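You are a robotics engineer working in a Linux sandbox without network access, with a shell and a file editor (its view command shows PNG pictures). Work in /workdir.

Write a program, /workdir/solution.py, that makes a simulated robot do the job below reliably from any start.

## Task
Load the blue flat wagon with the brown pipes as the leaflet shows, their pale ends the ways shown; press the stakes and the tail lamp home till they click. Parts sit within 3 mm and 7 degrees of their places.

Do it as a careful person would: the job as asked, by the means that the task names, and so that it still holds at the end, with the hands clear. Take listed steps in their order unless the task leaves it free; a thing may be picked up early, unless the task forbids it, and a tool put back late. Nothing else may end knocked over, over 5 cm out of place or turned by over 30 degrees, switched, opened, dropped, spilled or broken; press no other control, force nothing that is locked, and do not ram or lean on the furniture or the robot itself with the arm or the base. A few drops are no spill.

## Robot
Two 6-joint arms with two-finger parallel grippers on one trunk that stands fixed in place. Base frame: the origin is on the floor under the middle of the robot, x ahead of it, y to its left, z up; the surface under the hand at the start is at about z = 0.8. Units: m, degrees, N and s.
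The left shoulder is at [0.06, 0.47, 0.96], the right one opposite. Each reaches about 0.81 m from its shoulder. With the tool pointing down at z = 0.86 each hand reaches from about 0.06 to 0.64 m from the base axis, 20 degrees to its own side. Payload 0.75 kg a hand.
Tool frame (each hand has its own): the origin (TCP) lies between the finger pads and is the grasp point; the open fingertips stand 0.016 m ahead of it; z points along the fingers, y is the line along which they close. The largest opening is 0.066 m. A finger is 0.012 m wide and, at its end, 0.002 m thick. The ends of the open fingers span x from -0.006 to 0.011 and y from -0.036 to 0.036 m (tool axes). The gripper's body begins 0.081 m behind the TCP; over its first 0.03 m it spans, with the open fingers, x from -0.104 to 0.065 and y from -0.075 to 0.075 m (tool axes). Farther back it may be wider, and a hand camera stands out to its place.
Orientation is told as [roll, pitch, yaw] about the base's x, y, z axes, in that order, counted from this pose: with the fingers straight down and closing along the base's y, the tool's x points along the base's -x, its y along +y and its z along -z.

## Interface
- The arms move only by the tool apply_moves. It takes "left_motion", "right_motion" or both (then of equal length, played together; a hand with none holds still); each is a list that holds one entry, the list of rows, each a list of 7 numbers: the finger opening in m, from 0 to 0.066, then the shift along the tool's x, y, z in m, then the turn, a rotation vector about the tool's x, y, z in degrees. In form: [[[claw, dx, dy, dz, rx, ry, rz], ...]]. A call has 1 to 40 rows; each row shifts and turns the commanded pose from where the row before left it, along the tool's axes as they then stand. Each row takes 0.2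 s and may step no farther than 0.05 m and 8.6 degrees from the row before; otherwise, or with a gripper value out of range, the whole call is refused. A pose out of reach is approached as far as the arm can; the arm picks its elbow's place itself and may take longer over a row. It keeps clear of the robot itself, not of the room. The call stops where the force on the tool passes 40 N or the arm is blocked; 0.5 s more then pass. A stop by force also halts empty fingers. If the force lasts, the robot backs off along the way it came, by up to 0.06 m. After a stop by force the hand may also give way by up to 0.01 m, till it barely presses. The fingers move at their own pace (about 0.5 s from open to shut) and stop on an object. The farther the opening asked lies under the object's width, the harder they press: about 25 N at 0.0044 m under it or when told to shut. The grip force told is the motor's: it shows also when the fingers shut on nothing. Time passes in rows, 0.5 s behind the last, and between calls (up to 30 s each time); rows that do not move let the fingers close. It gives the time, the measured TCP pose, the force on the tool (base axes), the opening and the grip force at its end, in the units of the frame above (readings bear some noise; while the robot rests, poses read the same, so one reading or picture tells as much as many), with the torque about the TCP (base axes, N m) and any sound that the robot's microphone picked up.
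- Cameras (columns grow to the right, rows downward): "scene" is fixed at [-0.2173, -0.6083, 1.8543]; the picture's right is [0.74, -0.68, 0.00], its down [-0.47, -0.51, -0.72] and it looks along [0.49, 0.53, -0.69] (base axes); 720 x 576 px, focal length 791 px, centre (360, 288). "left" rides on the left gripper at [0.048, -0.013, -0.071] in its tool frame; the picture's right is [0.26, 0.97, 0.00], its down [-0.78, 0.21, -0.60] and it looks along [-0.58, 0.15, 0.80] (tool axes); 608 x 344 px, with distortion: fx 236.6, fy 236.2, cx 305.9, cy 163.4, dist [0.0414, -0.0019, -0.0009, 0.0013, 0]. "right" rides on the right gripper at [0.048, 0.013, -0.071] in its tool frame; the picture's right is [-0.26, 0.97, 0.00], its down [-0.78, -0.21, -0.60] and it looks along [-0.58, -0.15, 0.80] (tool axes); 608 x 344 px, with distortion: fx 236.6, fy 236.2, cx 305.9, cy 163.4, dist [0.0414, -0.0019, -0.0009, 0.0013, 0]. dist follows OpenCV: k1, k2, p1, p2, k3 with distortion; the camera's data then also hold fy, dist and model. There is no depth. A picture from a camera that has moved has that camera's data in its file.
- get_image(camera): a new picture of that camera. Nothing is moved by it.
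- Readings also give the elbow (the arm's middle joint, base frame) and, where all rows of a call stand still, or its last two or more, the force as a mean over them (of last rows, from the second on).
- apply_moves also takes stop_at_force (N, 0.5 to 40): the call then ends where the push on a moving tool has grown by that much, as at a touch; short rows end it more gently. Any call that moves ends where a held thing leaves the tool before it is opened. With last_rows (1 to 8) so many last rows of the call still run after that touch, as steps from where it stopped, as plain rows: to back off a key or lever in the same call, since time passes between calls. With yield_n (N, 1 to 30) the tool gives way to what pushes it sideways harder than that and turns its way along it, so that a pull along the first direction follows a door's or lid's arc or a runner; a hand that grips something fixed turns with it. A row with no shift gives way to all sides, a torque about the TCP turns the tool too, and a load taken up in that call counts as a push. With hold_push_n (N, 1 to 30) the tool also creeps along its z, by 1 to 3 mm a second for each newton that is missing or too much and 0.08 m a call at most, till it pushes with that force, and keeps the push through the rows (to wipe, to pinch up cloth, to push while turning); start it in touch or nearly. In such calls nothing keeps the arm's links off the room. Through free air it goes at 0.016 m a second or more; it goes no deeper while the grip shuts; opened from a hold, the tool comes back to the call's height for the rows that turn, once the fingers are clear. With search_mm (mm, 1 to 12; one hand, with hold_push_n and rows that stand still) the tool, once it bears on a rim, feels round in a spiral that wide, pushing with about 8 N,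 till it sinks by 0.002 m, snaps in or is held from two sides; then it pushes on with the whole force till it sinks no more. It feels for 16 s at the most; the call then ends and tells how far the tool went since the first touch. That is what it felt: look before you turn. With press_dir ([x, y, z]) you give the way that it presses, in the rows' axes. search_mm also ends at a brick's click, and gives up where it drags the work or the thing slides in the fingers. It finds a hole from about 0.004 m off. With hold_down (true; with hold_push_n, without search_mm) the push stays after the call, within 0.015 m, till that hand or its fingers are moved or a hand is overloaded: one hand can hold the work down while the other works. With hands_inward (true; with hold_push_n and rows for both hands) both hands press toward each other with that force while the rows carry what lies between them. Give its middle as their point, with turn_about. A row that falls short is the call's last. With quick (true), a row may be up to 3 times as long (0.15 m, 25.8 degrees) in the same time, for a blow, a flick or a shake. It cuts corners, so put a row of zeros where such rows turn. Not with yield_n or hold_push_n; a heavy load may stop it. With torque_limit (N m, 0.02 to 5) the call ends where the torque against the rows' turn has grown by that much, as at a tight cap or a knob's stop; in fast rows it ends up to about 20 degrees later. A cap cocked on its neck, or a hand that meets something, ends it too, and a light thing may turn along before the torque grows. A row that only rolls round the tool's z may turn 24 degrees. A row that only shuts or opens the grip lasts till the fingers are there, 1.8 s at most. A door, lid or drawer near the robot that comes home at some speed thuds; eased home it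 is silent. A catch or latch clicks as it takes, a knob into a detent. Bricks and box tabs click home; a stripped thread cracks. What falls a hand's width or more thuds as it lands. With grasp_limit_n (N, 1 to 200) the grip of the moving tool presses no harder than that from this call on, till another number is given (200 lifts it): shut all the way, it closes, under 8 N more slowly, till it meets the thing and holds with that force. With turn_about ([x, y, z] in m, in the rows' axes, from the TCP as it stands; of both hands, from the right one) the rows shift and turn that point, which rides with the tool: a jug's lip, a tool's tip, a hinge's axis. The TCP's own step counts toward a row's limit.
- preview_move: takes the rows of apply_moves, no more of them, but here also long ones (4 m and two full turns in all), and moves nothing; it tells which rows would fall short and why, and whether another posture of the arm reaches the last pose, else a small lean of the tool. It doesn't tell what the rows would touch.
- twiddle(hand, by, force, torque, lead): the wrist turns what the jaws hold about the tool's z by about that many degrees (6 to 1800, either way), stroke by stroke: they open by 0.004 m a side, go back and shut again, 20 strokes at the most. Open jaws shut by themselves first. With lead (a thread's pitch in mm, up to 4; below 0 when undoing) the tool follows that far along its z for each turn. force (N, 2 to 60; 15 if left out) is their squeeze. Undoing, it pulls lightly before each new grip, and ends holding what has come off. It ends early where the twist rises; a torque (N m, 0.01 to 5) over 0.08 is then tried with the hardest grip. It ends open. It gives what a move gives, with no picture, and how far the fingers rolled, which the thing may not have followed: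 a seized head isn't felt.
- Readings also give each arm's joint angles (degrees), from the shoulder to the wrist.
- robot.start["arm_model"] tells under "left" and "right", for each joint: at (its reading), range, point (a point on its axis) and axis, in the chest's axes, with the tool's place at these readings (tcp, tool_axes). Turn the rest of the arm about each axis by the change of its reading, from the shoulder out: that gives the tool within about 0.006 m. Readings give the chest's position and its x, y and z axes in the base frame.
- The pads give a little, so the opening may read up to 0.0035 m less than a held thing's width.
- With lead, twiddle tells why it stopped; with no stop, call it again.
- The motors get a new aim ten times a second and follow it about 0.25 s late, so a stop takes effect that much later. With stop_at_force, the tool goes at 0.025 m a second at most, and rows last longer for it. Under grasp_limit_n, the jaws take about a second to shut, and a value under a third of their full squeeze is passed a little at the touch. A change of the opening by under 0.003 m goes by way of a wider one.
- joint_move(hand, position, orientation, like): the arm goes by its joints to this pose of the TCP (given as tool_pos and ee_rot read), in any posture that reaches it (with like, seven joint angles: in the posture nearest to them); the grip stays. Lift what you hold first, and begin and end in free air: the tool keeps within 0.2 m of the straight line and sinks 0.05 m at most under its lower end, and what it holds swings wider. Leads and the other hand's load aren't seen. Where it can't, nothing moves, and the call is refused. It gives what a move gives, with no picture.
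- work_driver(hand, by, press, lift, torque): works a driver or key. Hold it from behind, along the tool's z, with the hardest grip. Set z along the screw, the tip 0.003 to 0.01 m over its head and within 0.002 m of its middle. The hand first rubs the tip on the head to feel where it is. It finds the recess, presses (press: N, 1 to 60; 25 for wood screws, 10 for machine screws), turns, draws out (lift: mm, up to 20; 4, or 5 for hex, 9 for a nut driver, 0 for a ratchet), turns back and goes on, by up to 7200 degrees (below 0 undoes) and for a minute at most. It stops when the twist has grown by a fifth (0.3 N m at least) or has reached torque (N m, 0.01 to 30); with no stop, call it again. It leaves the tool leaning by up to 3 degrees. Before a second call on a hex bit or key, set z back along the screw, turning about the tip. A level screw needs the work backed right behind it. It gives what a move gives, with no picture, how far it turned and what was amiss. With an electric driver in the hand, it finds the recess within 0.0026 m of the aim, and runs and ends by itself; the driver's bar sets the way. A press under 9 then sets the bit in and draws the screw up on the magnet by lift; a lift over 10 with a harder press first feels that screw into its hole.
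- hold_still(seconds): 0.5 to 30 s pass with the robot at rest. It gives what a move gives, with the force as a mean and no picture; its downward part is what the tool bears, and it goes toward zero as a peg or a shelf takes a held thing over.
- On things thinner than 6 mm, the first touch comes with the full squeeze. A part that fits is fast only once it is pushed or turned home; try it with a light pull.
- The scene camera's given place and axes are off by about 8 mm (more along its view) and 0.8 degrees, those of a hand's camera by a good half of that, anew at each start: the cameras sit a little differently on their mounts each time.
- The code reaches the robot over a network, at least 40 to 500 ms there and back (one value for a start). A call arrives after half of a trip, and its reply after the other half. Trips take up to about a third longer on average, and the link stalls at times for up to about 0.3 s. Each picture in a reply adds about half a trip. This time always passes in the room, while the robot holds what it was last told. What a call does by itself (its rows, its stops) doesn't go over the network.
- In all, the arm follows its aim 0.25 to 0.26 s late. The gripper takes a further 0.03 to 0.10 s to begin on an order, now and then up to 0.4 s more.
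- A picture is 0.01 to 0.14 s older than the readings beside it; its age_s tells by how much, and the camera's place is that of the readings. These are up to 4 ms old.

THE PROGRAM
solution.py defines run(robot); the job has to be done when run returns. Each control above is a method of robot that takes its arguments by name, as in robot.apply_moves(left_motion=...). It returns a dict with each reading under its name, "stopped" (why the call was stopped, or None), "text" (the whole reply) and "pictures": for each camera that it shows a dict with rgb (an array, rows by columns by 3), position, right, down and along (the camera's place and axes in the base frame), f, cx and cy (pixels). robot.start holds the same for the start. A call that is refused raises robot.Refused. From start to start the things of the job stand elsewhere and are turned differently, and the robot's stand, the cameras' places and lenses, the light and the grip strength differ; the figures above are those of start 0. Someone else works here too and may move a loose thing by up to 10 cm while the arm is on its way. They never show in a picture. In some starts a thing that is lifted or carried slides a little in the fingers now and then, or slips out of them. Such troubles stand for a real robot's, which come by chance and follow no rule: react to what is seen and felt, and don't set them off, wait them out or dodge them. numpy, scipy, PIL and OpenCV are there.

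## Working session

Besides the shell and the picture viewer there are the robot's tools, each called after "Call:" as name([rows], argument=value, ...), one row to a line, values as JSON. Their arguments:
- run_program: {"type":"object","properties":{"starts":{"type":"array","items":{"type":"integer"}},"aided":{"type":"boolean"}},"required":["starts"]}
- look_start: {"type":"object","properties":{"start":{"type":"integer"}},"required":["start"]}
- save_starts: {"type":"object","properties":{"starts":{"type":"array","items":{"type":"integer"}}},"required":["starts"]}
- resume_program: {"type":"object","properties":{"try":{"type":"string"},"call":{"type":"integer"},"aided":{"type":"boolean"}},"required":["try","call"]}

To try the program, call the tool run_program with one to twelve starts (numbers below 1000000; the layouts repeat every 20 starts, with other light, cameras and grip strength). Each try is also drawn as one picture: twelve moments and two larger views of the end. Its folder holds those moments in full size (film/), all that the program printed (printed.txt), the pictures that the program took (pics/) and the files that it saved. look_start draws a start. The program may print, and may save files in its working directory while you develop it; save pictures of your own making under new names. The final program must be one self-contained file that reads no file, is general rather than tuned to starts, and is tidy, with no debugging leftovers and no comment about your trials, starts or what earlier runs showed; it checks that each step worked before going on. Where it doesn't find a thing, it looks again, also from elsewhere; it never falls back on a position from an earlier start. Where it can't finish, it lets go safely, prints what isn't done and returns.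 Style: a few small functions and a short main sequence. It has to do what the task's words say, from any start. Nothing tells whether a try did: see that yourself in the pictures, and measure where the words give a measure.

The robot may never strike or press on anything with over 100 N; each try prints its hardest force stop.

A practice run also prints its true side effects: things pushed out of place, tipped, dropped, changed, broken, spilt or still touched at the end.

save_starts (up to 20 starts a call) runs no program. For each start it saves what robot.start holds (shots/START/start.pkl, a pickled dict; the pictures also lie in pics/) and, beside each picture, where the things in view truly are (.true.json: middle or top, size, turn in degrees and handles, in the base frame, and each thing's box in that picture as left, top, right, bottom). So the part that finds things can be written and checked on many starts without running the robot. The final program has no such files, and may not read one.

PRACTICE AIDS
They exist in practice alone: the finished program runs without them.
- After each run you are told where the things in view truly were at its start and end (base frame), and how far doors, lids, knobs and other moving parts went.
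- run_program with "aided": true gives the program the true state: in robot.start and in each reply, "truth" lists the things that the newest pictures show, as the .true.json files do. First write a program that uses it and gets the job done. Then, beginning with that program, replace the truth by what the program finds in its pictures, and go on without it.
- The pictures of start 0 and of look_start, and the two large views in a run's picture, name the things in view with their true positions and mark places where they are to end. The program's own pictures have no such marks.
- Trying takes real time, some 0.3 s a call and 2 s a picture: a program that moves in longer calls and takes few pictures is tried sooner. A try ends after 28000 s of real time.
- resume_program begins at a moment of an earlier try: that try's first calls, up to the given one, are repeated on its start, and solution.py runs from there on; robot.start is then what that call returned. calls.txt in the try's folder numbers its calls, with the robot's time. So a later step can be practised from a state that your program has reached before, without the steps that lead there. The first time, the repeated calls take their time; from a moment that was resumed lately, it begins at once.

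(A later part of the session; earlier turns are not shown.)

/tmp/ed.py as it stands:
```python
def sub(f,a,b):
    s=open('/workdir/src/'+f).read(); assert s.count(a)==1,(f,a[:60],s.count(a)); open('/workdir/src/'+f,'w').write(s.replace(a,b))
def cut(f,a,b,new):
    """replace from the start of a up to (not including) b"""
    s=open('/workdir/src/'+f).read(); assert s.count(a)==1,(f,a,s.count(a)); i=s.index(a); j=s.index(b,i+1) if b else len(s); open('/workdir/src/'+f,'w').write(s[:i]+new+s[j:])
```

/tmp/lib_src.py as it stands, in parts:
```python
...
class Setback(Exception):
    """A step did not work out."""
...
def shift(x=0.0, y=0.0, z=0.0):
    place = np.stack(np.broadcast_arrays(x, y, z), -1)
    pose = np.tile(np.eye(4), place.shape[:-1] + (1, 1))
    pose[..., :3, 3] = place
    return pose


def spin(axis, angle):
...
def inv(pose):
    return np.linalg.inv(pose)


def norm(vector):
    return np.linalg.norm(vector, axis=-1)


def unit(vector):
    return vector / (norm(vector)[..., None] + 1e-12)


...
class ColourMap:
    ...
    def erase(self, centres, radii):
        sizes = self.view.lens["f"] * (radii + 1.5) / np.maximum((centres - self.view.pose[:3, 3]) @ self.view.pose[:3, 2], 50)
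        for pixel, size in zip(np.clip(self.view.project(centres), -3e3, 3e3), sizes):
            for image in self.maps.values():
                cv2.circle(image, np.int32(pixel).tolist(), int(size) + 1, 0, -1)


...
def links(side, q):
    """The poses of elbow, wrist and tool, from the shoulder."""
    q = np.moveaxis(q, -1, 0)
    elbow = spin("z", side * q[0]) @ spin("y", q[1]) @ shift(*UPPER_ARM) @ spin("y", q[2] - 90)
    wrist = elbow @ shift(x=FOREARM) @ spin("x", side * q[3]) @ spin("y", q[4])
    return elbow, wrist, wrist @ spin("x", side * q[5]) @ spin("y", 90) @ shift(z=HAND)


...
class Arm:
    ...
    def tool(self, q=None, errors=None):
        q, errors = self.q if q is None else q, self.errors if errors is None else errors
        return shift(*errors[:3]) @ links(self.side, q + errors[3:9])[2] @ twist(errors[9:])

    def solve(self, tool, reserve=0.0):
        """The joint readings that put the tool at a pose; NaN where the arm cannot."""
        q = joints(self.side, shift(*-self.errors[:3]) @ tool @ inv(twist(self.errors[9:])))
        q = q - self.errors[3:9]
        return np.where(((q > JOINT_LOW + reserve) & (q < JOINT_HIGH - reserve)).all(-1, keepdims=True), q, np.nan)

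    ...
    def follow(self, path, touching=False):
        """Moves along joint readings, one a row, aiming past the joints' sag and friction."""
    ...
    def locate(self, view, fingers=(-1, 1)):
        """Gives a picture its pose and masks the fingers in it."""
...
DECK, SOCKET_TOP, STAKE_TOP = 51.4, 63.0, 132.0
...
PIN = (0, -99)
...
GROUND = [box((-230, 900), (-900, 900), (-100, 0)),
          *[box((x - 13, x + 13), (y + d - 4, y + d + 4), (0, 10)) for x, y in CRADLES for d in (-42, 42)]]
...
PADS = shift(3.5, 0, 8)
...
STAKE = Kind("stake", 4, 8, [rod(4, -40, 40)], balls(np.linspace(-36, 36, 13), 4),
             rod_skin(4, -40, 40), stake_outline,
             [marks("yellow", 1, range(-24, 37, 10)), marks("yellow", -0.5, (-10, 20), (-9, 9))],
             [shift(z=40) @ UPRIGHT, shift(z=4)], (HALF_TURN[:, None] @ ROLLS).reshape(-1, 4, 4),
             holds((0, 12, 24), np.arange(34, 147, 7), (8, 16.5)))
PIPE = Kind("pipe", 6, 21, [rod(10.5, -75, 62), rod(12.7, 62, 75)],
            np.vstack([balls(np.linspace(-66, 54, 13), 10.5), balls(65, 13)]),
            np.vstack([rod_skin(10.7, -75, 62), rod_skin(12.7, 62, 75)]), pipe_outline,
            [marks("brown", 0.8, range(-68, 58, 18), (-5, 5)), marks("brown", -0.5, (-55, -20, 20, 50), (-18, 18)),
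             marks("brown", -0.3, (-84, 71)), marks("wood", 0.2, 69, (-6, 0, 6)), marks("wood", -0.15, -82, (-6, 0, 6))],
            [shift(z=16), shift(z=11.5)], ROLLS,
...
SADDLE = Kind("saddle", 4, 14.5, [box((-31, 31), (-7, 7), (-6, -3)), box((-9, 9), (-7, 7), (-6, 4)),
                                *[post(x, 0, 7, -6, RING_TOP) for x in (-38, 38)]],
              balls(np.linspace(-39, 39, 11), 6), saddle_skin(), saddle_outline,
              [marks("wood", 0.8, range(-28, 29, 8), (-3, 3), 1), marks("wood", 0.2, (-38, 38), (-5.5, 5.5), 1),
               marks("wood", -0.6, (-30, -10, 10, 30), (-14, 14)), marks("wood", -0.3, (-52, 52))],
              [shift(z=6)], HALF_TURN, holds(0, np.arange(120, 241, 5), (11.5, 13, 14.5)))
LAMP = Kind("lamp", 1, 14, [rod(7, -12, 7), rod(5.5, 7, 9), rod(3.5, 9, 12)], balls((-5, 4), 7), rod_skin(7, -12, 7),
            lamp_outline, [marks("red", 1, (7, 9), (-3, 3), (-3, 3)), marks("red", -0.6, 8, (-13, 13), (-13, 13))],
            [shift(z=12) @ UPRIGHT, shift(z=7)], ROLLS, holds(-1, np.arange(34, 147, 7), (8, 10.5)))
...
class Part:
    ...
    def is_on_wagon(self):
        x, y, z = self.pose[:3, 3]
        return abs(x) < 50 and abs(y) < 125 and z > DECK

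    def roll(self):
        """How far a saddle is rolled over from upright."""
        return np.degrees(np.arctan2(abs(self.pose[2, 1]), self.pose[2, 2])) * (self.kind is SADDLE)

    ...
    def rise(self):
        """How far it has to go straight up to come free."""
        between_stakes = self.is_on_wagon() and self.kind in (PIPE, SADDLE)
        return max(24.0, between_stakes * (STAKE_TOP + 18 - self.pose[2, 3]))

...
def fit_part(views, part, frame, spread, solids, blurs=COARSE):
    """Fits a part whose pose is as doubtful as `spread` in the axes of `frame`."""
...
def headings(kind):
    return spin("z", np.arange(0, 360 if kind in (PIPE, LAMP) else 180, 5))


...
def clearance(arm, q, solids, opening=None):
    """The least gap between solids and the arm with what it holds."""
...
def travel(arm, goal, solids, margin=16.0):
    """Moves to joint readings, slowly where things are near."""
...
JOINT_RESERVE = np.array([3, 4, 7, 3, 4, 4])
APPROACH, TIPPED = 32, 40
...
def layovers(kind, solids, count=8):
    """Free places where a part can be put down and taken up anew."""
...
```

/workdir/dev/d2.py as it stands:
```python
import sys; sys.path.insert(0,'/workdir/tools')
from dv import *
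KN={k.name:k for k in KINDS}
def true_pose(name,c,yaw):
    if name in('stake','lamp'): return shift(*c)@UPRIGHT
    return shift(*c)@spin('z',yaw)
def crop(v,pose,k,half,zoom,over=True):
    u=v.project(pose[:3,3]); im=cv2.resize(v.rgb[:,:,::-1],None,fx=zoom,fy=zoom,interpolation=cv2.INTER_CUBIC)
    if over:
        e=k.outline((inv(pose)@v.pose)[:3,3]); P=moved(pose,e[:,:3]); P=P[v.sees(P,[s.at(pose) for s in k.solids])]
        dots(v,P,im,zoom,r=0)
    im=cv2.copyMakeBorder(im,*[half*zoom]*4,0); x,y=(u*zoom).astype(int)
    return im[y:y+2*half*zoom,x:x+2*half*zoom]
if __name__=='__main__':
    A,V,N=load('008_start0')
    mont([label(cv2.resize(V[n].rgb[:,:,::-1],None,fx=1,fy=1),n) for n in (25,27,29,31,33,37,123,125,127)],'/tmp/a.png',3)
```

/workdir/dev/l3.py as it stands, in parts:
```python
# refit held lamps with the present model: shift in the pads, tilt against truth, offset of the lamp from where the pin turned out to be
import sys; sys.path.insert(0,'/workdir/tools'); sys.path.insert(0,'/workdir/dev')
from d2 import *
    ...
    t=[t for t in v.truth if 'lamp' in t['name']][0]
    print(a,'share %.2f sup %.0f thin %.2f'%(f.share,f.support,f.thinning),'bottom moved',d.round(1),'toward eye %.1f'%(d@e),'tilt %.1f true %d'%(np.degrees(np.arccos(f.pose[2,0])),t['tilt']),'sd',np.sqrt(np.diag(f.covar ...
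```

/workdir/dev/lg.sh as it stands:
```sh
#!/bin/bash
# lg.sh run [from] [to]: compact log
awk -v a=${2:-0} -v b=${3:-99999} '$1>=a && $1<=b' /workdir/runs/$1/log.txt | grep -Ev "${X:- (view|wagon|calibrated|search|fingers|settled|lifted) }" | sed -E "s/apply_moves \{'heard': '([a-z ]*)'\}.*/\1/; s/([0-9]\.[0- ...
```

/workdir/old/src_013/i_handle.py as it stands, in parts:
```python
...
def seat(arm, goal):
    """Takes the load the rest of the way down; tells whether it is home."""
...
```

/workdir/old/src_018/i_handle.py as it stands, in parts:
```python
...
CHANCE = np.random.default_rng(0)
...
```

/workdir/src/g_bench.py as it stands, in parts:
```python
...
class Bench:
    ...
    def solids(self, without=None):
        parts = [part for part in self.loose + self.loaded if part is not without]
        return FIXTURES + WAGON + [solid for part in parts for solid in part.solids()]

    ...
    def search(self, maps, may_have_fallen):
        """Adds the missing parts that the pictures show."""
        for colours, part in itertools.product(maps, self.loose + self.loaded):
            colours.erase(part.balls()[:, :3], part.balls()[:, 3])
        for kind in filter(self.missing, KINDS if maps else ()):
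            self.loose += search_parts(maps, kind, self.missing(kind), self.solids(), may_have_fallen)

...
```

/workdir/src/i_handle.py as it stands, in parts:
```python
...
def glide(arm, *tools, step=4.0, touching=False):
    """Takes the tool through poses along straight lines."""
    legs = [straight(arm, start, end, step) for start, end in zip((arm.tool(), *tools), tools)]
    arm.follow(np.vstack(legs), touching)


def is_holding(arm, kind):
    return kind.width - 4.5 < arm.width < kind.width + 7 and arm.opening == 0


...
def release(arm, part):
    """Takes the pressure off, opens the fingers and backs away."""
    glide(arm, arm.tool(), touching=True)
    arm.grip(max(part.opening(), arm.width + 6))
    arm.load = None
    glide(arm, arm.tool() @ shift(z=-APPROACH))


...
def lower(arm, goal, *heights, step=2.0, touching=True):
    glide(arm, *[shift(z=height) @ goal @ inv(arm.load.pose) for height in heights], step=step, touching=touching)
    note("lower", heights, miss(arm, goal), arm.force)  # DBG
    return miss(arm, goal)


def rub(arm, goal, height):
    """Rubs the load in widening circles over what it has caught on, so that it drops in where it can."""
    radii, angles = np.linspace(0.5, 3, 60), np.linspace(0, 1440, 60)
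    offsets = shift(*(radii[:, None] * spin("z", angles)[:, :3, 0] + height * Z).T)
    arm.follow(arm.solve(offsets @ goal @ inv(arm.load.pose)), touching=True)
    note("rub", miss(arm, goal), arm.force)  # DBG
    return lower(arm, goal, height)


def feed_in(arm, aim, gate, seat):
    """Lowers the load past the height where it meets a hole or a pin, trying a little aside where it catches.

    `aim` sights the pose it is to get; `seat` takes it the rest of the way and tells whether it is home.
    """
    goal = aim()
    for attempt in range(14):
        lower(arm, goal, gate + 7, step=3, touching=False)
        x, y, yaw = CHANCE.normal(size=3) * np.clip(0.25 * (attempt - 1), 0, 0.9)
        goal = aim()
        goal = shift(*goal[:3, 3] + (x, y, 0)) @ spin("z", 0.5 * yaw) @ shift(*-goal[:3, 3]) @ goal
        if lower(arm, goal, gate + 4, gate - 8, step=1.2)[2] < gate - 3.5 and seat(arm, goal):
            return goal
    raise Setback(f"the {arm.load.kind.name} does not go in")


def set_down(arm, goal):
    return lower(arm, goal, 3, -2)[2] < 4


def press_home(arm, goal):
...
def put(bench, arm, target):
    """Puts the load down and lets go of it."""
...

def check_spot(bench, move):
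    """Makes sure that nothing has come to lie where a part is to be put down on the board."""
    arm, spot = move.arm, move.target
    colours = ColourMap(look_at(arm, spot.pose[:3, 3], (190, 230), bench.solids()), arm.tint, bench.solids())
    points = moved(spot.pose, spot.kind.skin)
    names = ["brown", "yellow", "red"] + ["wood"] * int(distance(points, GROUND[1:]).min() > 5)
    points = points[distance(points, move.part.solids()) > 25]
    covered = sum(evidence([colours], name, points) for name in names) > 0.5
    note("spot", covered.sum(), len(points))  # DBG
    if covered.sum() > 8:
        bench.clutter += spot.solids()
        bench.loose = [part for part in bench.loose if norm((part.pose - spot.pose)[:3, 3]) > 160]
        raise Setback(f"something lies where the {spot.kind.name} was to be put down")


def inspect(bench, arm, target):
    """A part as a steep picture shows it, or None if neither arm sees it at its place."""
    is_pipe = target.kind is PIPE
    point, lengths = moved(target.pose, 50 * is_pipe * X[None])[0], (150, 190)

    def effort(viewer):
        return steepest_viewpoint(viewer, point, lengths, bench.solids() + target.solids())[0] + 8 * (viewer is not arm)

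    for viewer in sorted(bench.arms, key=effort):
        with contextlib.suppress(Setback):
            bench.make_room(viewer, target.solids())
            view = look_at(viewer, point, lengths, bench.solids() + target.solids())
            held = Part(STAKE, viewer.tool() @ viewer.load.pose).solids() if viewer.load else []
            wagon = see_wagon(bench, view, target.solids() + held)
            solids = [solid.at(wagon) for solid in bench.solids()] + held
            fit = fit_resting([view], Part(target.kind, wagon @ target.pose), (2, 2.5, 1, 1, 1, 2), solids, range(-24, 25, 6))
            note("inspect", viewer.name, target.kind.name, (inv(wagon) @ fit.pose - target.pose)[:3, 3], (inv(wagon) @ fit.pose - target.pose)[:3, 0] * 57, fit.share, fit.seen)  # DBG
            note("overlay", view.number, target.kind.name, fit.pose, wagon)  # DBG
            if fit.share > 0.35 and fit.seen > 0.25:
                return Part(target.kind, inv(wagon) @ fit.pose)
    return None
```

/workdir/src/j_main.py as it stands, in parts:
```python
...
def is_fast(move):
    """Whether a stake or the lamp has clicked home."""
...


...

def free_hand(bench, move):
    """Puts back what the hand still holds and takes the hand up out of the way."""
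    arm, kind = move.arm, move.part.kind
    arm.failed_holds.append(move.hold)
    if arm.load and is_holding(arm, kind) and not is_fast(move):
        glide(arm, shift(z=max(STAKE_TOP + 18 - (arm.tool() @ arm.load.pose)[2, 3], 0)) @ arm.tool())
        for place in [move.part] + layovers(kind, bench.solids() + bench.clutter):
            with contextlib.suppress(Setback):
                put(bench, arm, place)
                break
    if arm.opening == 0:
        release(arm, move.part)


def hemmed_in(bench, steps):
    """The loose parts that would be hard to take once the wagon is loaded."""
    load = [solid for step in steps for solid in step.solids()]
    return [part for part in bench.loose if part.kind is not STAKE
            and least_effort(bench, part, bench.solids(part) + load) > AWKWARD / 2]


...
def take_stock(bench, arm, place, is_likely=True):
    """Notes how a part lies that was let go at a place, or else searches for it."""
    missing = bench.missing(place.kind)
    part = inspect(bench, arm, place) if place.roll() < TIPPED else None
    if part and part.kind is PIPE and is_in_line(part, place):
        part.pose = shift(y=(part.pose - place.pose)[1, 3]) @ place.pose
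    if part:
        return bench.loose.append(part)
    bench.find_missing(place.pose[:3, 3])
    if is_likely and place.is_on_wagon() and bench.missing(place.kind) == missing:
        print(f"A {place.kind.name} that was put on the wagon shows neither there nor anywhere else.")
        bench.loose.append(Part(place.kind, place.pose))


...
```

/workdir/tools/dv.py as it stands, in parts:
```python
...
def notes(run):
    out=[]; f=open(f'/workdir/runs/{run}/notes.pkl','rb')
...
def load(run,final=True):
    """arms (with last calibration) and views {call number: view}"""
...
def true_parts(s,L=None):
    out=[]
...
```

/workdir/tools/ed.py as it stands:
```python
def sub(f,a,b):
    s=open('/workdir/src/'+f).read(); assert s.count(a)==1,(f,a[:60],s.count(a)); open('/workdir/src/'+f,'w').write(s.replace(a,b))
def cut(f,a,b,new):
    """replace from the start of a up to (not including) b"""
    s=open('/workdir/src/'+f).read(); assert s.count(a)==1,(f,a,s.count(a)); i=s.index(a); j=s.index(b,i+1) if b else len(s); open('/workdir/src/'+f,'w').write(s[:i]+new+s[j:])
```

```bash
cd /workdir && cat > dev/l4.py <<'E'
# error of (lamp - pin) as estimated at hover, against the truth; old estimate and refit
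import sys; sys.path.insert(0,'/workdir/tools'); sys.path.insert(0,'/workdir/dev')
from d2 import *
for a in sys.argv[1:]:
    run,lo,hi=a.split(':'); run=run.replace('s','_start'); s=int(run.split('start')[1]); A,V,N=load(run,False); R=[]
    O=[r for r in N if r[0]=='overlay' and r[2]=='lamp' and r[4] is not None and int(lo)<=r[1]<=int(hi)][:6]
    st=[c for v in V.values() if v.n>int(lo)-60 for k,c,y,t in true_parts(s,v.truth) if k in('stake','saddle') and c[2]>80]
    st=np.array(st); W=np.mean(st[:,:2]-np.c_[np.where(abs(st[:,0])>20,38*np.sign(st[:,0]),0),42*np.sign(st[:,1])],0)
    for r in O:
        v=V[r[1]]; arm=A[v.arm]; old=r[3]; arm.locate(v,[arm.side]); v.pose=v.pose0; tool=v.pose@inv(arm.mount); P=tool@PADS
        f=max((fit_part([v],Part(LAMP,old@shift(x=d)),P,(2,.3,2,.4,.7,.4),[]) for d in(0,1,2)),key=lambda f:f.merit)
        t=[c for k,c,y,t in true_parts(s,v.truth) if k=='lamp'][0]-np.r_[W,0]
        R.append(np.r_[(inv(r[4])@old)[:3,3]-t,(inv(r[4])@f.pose)[:3,3]-t,f.pose[:3,3]-t,f.thinning])
    R=np.mean(R,0); e=unit(v.pose[:3,3]-old[:3,3]); print(a,len(O),'eye',e.round(1),'old',R[:3].round(1),'new',R[3:6].round(1),'new, no local',R[6:9].round(1),'thin %.2f'%R[9])
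E
python dev/l4.py 028s113:490:535 028s113:650:655 028s108:486:515 028s114:480:512 028s106:470:481 028s107:400:427 028s112:450:461 028s101:470:487 028s100:640:655 026s82:490:515 026s89:420:440 026s92:440:452
```

```text
028s113:490:535 6 eye [-0.7 -0.5  0.4] old [-1.5 -1.7  1.2] new [ 1.1  0.3 -1.2] new, no local [ 1.9  0.  -0.9] thin 0.10
028s113:650:655 2 eye [-0.7 -0.5  0.4] old [-0.9 -0.4  1.2] new [ 1.1  1.  -0.7] new, no local [ 1.9 -0.1 -0.8] thin 0.10
028s108:486:515 6 eye [-0.8 -0.6  0.2] old [-2.3 -2.6  1.2] new [ 1.   0.2 -0.4] new, no local [0.6 0.9 0.1] thin 0.51
028s114:480:512 6 eye [-0.6 -0.6  0.5] old [-0.9 -1.3  1.3] new [-0.1 -0.5  0.2] new, no local [-0.6 -0.3  1. ] thin 0.13
028s106:470:481 2 eye [-0.6 -0.6  0.5] old [-0.2 -0.3  0.4] new [ 0.5  0.4 -0.5] new, no local [-0.3 -0.4 -0.5] thin 0.07
028s107:400:427 6 eye [-0.1 -1.   0.1] old [ 0.2 -0.2  0.7] new [ 0.3  1.1 -0.3] new, no local [ 1.9  1.5 -0.2] thin 0.37
028s112:450:461 2 eye [-0.5 -0.7  0.6] old [ 0.4 -0.5  0.5] new [ 0.8 -0.  -0.3] new, no local [ 0.1 -1.6 -0.2] thin 0.08
028s101:470:487 3 eye [-0.6 -0.6  0.5] old [-0.8 -1.5  1.6] new [-0.  -0.6  0.3] new, no local [-0.6 -1.4  1. ] thin 0.39
028s100:640:655 3 eye [-0.5 -0.6  0.6] old [-0.6 -0.4 -6.4] new [-0.2  0.1 -6.8] new, no local [-0.  -0.4 -6.2] thin -0.17
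026s82:490:515 6 eye [-0.8 -0.6  0.2] old [-0.2 -0.6  0.8] new [0.9 0.1 0.2] new, no local [0.7 0.3 0.1] thin 0.50
026s89:420:440 2 eye [-0.5 -0.8  0.3] old [-0.  -0.8  0.1] new [-0.  -0.9 -0.4] new, no local [-1.  -0.9  0.3] thin 0.10
026s92:440:452 2 eye [-0.6 -0.6  0.5] old [0.2 0.1 0.5] new [ 0.6  0.3 -0.2] new, no local [ 1.2 -1.2  0.1] thin 0.25
```

```bash
cd /workdir && python - <<'E'
import sys; sys.path.insert(0,'/workdir/tools')
from ed import *
f='i_handle.py'
cut(f,'def rub(','def set_down(','''def rub(arm, goal, height):
    """Rubs the load in small circles over what it has caught on, so that it drops in where it can."""
    radii, angles = np.linspace(0.6, 1.8, 36), np.linspace(0, 1080, 36)
    offsets = shift(*(radii[:, None] * spin("z", angles)[:, :3, 0] + height * Z).T)
    arm.follow(arm.solve(offsets @ goal @ inv(arm.load.pose)), touching=True)
    return lower(arm, goal, height)


def feed_in(arm, aim, gate, seat):
    """Lowers the load past the height where it meets a hole or a pin, trying a little aside where it catches.

    `aim` sights the pose it is to get; `seat` takes it the rest of the way and tells whether it is home.
    """
    goal, left = aim(), np.zeros(3)
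    for attempt in range(12):
        lower(arm, goal, gate + 7, step=3, touching=False)
        x, y, yaw = CHANCE.normal(size=3) * np.clip(0.25 * (attempt - 1), 0, 0.8) - np.clip(left, -2, 2) * (0.5, 0.5, 0)
        goal = aim()
        goal = shift(*goal[:3, 3] + (x, y, 0)) @ spin("z", 0.5 * yaw) @ shift(*-goal[:3, 3]) @ goal
        left = lower(arm, goal, gate + 4, gate - 8, step=1.2)
        height = left[2]
        if height > gate - 3.5 and attempt > 1 and arm.load.kind is not STAKE:
            height = rub(arm, goal, gate - 8)[2]
        if height < gate - 3.5 and seat(arm, goal):
            return
    raise Setback(f"the {arm.load.kind.name} does not go in")


''')
sub(f,'''def check_spot(''','''def let_go(bench, arm):
    """Lets go of the load just above a free place on the board, however it sits in the fingers."""
    balls = np.vstack([arm.load.balls(), (3.5, 0, 10, 7)])
    spots = [spot.pose[:2, 3] for spot in layovers(SADDLE, bench.solids() + bench.clutter)] or [(-130, -30)]
    tools = shift(*np.transpose(spots), 1 + (balls[:, 2] + balls[:, 3]).max())[:, None] @ ROLLS_ABOUT_Z @ spin("y", 180)
    tools = tools.reshape(-1, 4, 4)
    q = arm.solve(tools, JOINT_RESERVE)
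    gaps = clearance(arm, np.nan_to_num(q), [solid for solid in bench.solids() if solid not in GROUND])
    tool = tools[np.where(np.isnan(q[:, 0]), -np.inf, gaps).argmax()]
    travel(arm, arm.solve(shift(z=30) @ tool), bench.solids())
    glide(arm, tool, touching=True)
    release(arm, arm.load)


def check_spot('''.replace('ROLLS_ABOUT_Z','headings(PIPE)[::6]'))
f='j_main.py'
cut(f,'def free_hand(','def hemmed_in(','''def put_back(bench, arm, source):
    """Puts the load back where it came from, or else somewhere on the board."""
    with contextlib.suppress(Setback):
        glide(arm, shift(z=Part(source.kind, arm.tool() @ arm.load.pose).rise()) @ arm.tool())
    for place in [source] + layovers(source.kind, bench.solids() + bench.clutter):
        with contextlib.suppress(Setback):
            if arm.load and is_holding(arm, source.kind):
                put(bench, arm, place)
    if arm.load and is_holding(arm, source.kind):
        let_go(bench, arm)


def free_hand(bench, move):
    """After a mishap, puts down what the hand still holds and opens it."""
    arm = move.arm
    arm.failed_holds.append(move.hold)
    with contextlib.suppress(Setback):
        if arm.load and not is_fast(move):
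            put_back(bench, arm, move.part)
    if arm.opening == 0:
        release(arm, move.part)


''')
sub(f,'''    with contextlib.suppress(Setback):
        glide(arm, shift(z=Part(source.kind''','''    with contextlib.suppress(Setback):
        if is_holding(arm, source.kind):
            glide(arm, shift(z=Part(source.kind''')
sub(f,'''    part = inspect(bench, arm, place) if place.roll() < TIPPED else None
''','''    can_be_told = place.roll() < TIPPED and not (place.kind is LAMP and place.is_on_wagon())
    part = inspect(bench, arm, place) if can_be_told else None
''')
f='g_bench.py'
sub(f,'''        for colours, part in itertools.product(maps, self.loose + self.loaded):
            colours.erase(part.balls()[:, :3], part.balls()[:, 3])
''','''        known = np.vstack([(*PIN, DECK, 8), *[part.balls() for part in self.loose + self.loaded]])
        for colours in maps:
            colours.erase(known[:, :3], known[:, 3])
''')
E
X=" (view|wagon|local|calibrated|slide|rolls|reply|propped|spot|inhand|found|lower|lifted) " W=135 dev/lg.sh 028_start100 55 230 | head -42
```

```text
56 pinch left 13.59 .03 [-43.33 125.38 1.67 21.99 17.45] 20.12 -7.6 4.52
56 plan saddle left 18.75 False [-39.6 -.47 8.7] [76.32 18.26 6.33] [-156 20 6] [-.13 .99 .04]
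61 before saddle [.07 .07 .06] .7 1
69 blocked 4.22 [1.1 1 5.9]
72 SETBACK the fingers did not get the saddle
80 pinch left 1000.5 0 [-49.18 -90.35 -.04 -55.84 18.03] 19.96 -2.06 9.03
80 pinch right 30.31 6.79 [-40.99 -73.17 10.24 31.89 16.92] 20.18 14.9 -5.96
80 plan saddle right 36.95 False [-45.58 -1.34 7.67] [52.21 -82.87 5.48] [-170 20 6] [.26 -.95 .18]
85 before saddle [-4.82 -1.2 .07] .67 .43
86 SETBACK the place is out of reach
86 pinch left 1000.55 .05 [-47.61 -89.59 -.22 -46.53 15.65] 20.49 -8.76 9.03
86 pinch right 29.77 7.01 [-38.14 -78.4 7.65 33.12 19.24] 19.8 2.37 -5.42
86 plan saddle right 36.2 False [-44.42 .26 9.35] [47.39 -84.07 5.55] [-170 20 6] [.04 -.99 .14]
91 before saddle [4.54 1.41 .13] .67 1
94 blocked 10.53 [3.6 -.3 8.2]
97 SETBACK the fingers did not get the saddle
108 pinch left 15.29 1.43 [-46.5 127.19 1.85 22.7 17.75] 20.13 -9.16 2.16
108 plan saddle left 20.44 False [-42.43 -.95 8.9] [76.12 18.32 6.29] [-156 20 6] [-.16 .99 .04]
114 before saddle [1.7 -2.62 .23] .71 1
122 gripped 0 [.14 -1.46 1.61] [-5.1 3.9 .6]
125 SETBACK the fingers did not get the saddle
134 pinch left 1001 0 [-40.64 -89.35 .1 -38.54 14.43] 19.98 -2.25 9.01
134 pinch right 31.02 5.24 [-37.03 -73.5 10.94 36.66 19.04] 20.12 13.37 -6.19
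134 plan saddle right 37.8 False [-45.68 -1.18 7.16] [52.49 -81.57 5.55] [-114 48 6] [-.23 .95 -.2]
140 before saddle [.49 .61 .37] .67 .82
146 blocked 5.16 [6.6 .3 7.2]
149 SETBACK the fingers did not get the saddle
149 route 2 .12
160 pinch left 21.16 1.5 [-46.17 128.8 3.6 21.45 17.34] 20.27 -10.34 -2.36
160 plan saddle left 26.33 False [-42.39 -1.19 8.55] [73.28 22.48 5.98] [-156 20 6] [-.18 .98 .07]
165 before saddle [.19 -.21 .09] .72 1
173 blocked 4.89 [-7.8 5.2 2.4]
176 SETBACK the fingers did not get the saddle
185 pinch left 1001.52 .02 [-13.5 90.44 -.83 53.19 16.02] 20.29 3.95 9.01
185 pinch right 28.74 2.74 [-36.42 -72.13 14.03 36.05 17.07] 21.42 13.1 -5.91
185 plan saddle right 35.73 False [-43.65 .16 8.45] [53.26 -81.13 5.48] [-142 6 6] [.23 -.95 .24]
190 before saddle [-3.62 -1.33 -.07] .51 .41
195 gripped 14.5 [.26 .38 .7] [-3.6 -3 -.2]
195 way out [4.37 -5.2 -0 -0 -0 -19.18] 6.79 1169.36 [.17 3.25 2.72 3.67 3.67 3.67] [-8.66 3.76 16.44 11.37 7.94 8.12]
196 route 3 .13
205 inspect right saddle [3.08 -8.75 -.82] [5.75 -14.27 2.94] .73 .88
205 pinch left 22.04 6.03 [-44.4 -25.97 -11 -20.26 15.94] 24.36 34.98 -2.97
```

```bash
cd /workdir && for r in 101 114 112 106; do echo == $r; grep -B8 "SETBACK" runs/028_start$r/log.txt | grep -E " (plan|before|blocked|gripped|SETBACK) " | cut -d' ' -f1,3- | sed 's/0\.\([0-9]\)/.\1/g; s/\.00//g' | cut -c1-125; done
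```

```text
== 101
424 plan lamp left 4.71 False [7  -] [-16.71 362.12 12.04] [-17 -8 12] [- 1 ]
430 before lamp [.96 .27 1.08] .76 .81
437 blocked 4.57 [1.50 -1.30 -.70]
440 SETBACK the fingers did not get the lamp
== 114
56 plan saddle left 9.19 False [-36.89 .25 8.65] [72.98 -91.87 6.72] [-142 -12 6] [.14 .99 -.04]
61 before saddle [-.19 .10 -.76] .72 1
68 blocked 4.81 [1.70 .70 3.40]
71 SETBACK the fingers did not get the saddle
338 plan saddle left 3.23 True [-1.68  6.28] [-128.25 33.21 6.27] [ 42 11.70] [- 1 -]
341 before saddle [.51 4.92 .07] .01 .93
341 SETBACK the saddle is not where it was
370 plan pipe left 4.45 True [-1.37  3.76] [26.02 -225.12 16.17] [19  12.80] [- 1 -]
373 before pipe [.47 .02 -.05] .68 .75
380 blocked 4.39 [1.40 -2.20 -1.10]
383 SETBACK the fingers did not get the pipe
== 112
322 plan saddle left 4.26 True [-2.75  5.89] [-128.05 -15.44 6.18] [ -42 11.70] [- 1 -]
325 before saddle [-.48 .13 .26] .69 .86
329 gripped  [.79 -.86 .61] [-2.90 3.30 1]
332 SETBACK the fingers did not get the saddle
== 106
56 plan saddle right 26.13 False [-39.11 4.77 8.37] [73.27 -77.23 4.59] [-142 -12 6] [-.51 -.80 .32]
61 before saddle [-.43 -.30 -.19] .71 1
67 gripped  [-.06 -.01 2.30] [4.50 4 -.90]
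70 SETBACK the fingers did not get the saddle
360 plan saddle left 3.20 True [-1.13  6.40] [-128.27 -15.23 6.03] [ 42 11.70] [- 1 -]
363 before saddle [.27 -.12 .09] .74 .68
367 gripped  [-.30 1.39 -1.53] [1.30 -.40 1]
370 SETBACK the fingers did not get the saddle
```

```bash
cd /workdir && cat > dev/n1.py <<'E'
# distance left after each approach move of every grip
import sys,glob; sys.path.insert(0,'/workdir/tools'); sys.path.insert(0,'/workdir/dev')
from d2 import *
seqs=[]
for d in sorted(sum((glob.glob(f'/workdir/runs/{p}_start*') for p in sys.argv[1:]),[])):
    run=d.split('/')[-1]; N=notes(run); F=[]
    for r in N:
        if r[0]=='before': F=[]
        if r[0]=='follow':
            side=-1 if r[1]=='left' else 1; e=((links(side,r[4])[2]-links(side,r[2])[2])@PADS)[:3,3]; F.append((norm(e),r[4]-r[2],r[3],r[8]))
        if r[0] in('gripped','blocked'):
            seqs.append([f[0] for f in F[1:]])
            if r[0]=='blocked' and norm(r[2])<4.5:
                print(run,np.round(seqs[-1],1))
                for f in F[-4:]: print('     ',f[1].round(2),f[2].astype(int),f[3])
for k in range(5):
    v=np.array([s[k] for s in seqs if len(s)>k]); print(k,len(v),np.percentile(v,[25,50,75,90]).round(1))
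print('final',np.percentile([s[-1] for s in seqs],[25,50,75,90,97]).round(1))
E
python dev/n1.py 028
```

```text
028_start101 [4.8 4.8 4.7 4.6 4.6]
      [-0.18  1.   -0.79  1.04 -0.25 -0.84] [ 1 -1  1 -1 -1  1] True
      [-0.18  0.99 -0.77  1.04 -0.26 -0.84] [ 1 -1  1 -1  1  1] True
      [-0.21  0.97 -0.74  1.09 -0.27 -1.02] [ 1 -1  1 -1  1  1] True
      [-0.26  0.98 -0.73  1.1  -0.3  -1.08] [ 1 -1  1 -1  1  1] True
028_start114 [5.9 5.1 5.2 4.9 4.8]
      [-0.18 -0.35  0.07  0.05 -0.45 -0.05] [1 1 1 1 0 0] True
      [-0.17 -0.32 -0.01 -0.13 -0.38  0.07] [ 1  1 -1 -1  1  1] True
      [-0.16 -0.28 -0.08  0.   -0.27 -0.09] [ 1  1  0  1  1 -1] True
      [-0.17 -0.2  -0.02 -0.12 -0.58  0.41] [1 1 1 0 1 1] True
028_start114 [2.5 1.2 1.3 4.3 4.4]
      [-0.12  0.02 -0.26  0.48  0.13 -0.57] [ 1  1  1  1 -1 -1] True
      [-0.08  0.01  0.1  -0.1  -0.22 -0.13] [ 1  0  1 -1 -1  1] False
      [-0.08  0.21 -1.08  0.04  0.69 -0.22] [ 1  0 -1  1  1  1] False
      [-0.07  0.15 -1.18  0.11  1.2  -0.19] [ 1 -1  1 -1 -1  1] True
0 168 [0.9 1.4 1.9 2.7]
1 151 [0.8 1.1 1.8 2.7]
2 69 [1.  1.6 2.1 3.1]
3 48 [0.9 1.7 2.5 4.4]
4 31 [1.  1.8 2.7 4.4]
final [0.6 0.9 1.1 1.9 4.4]
```

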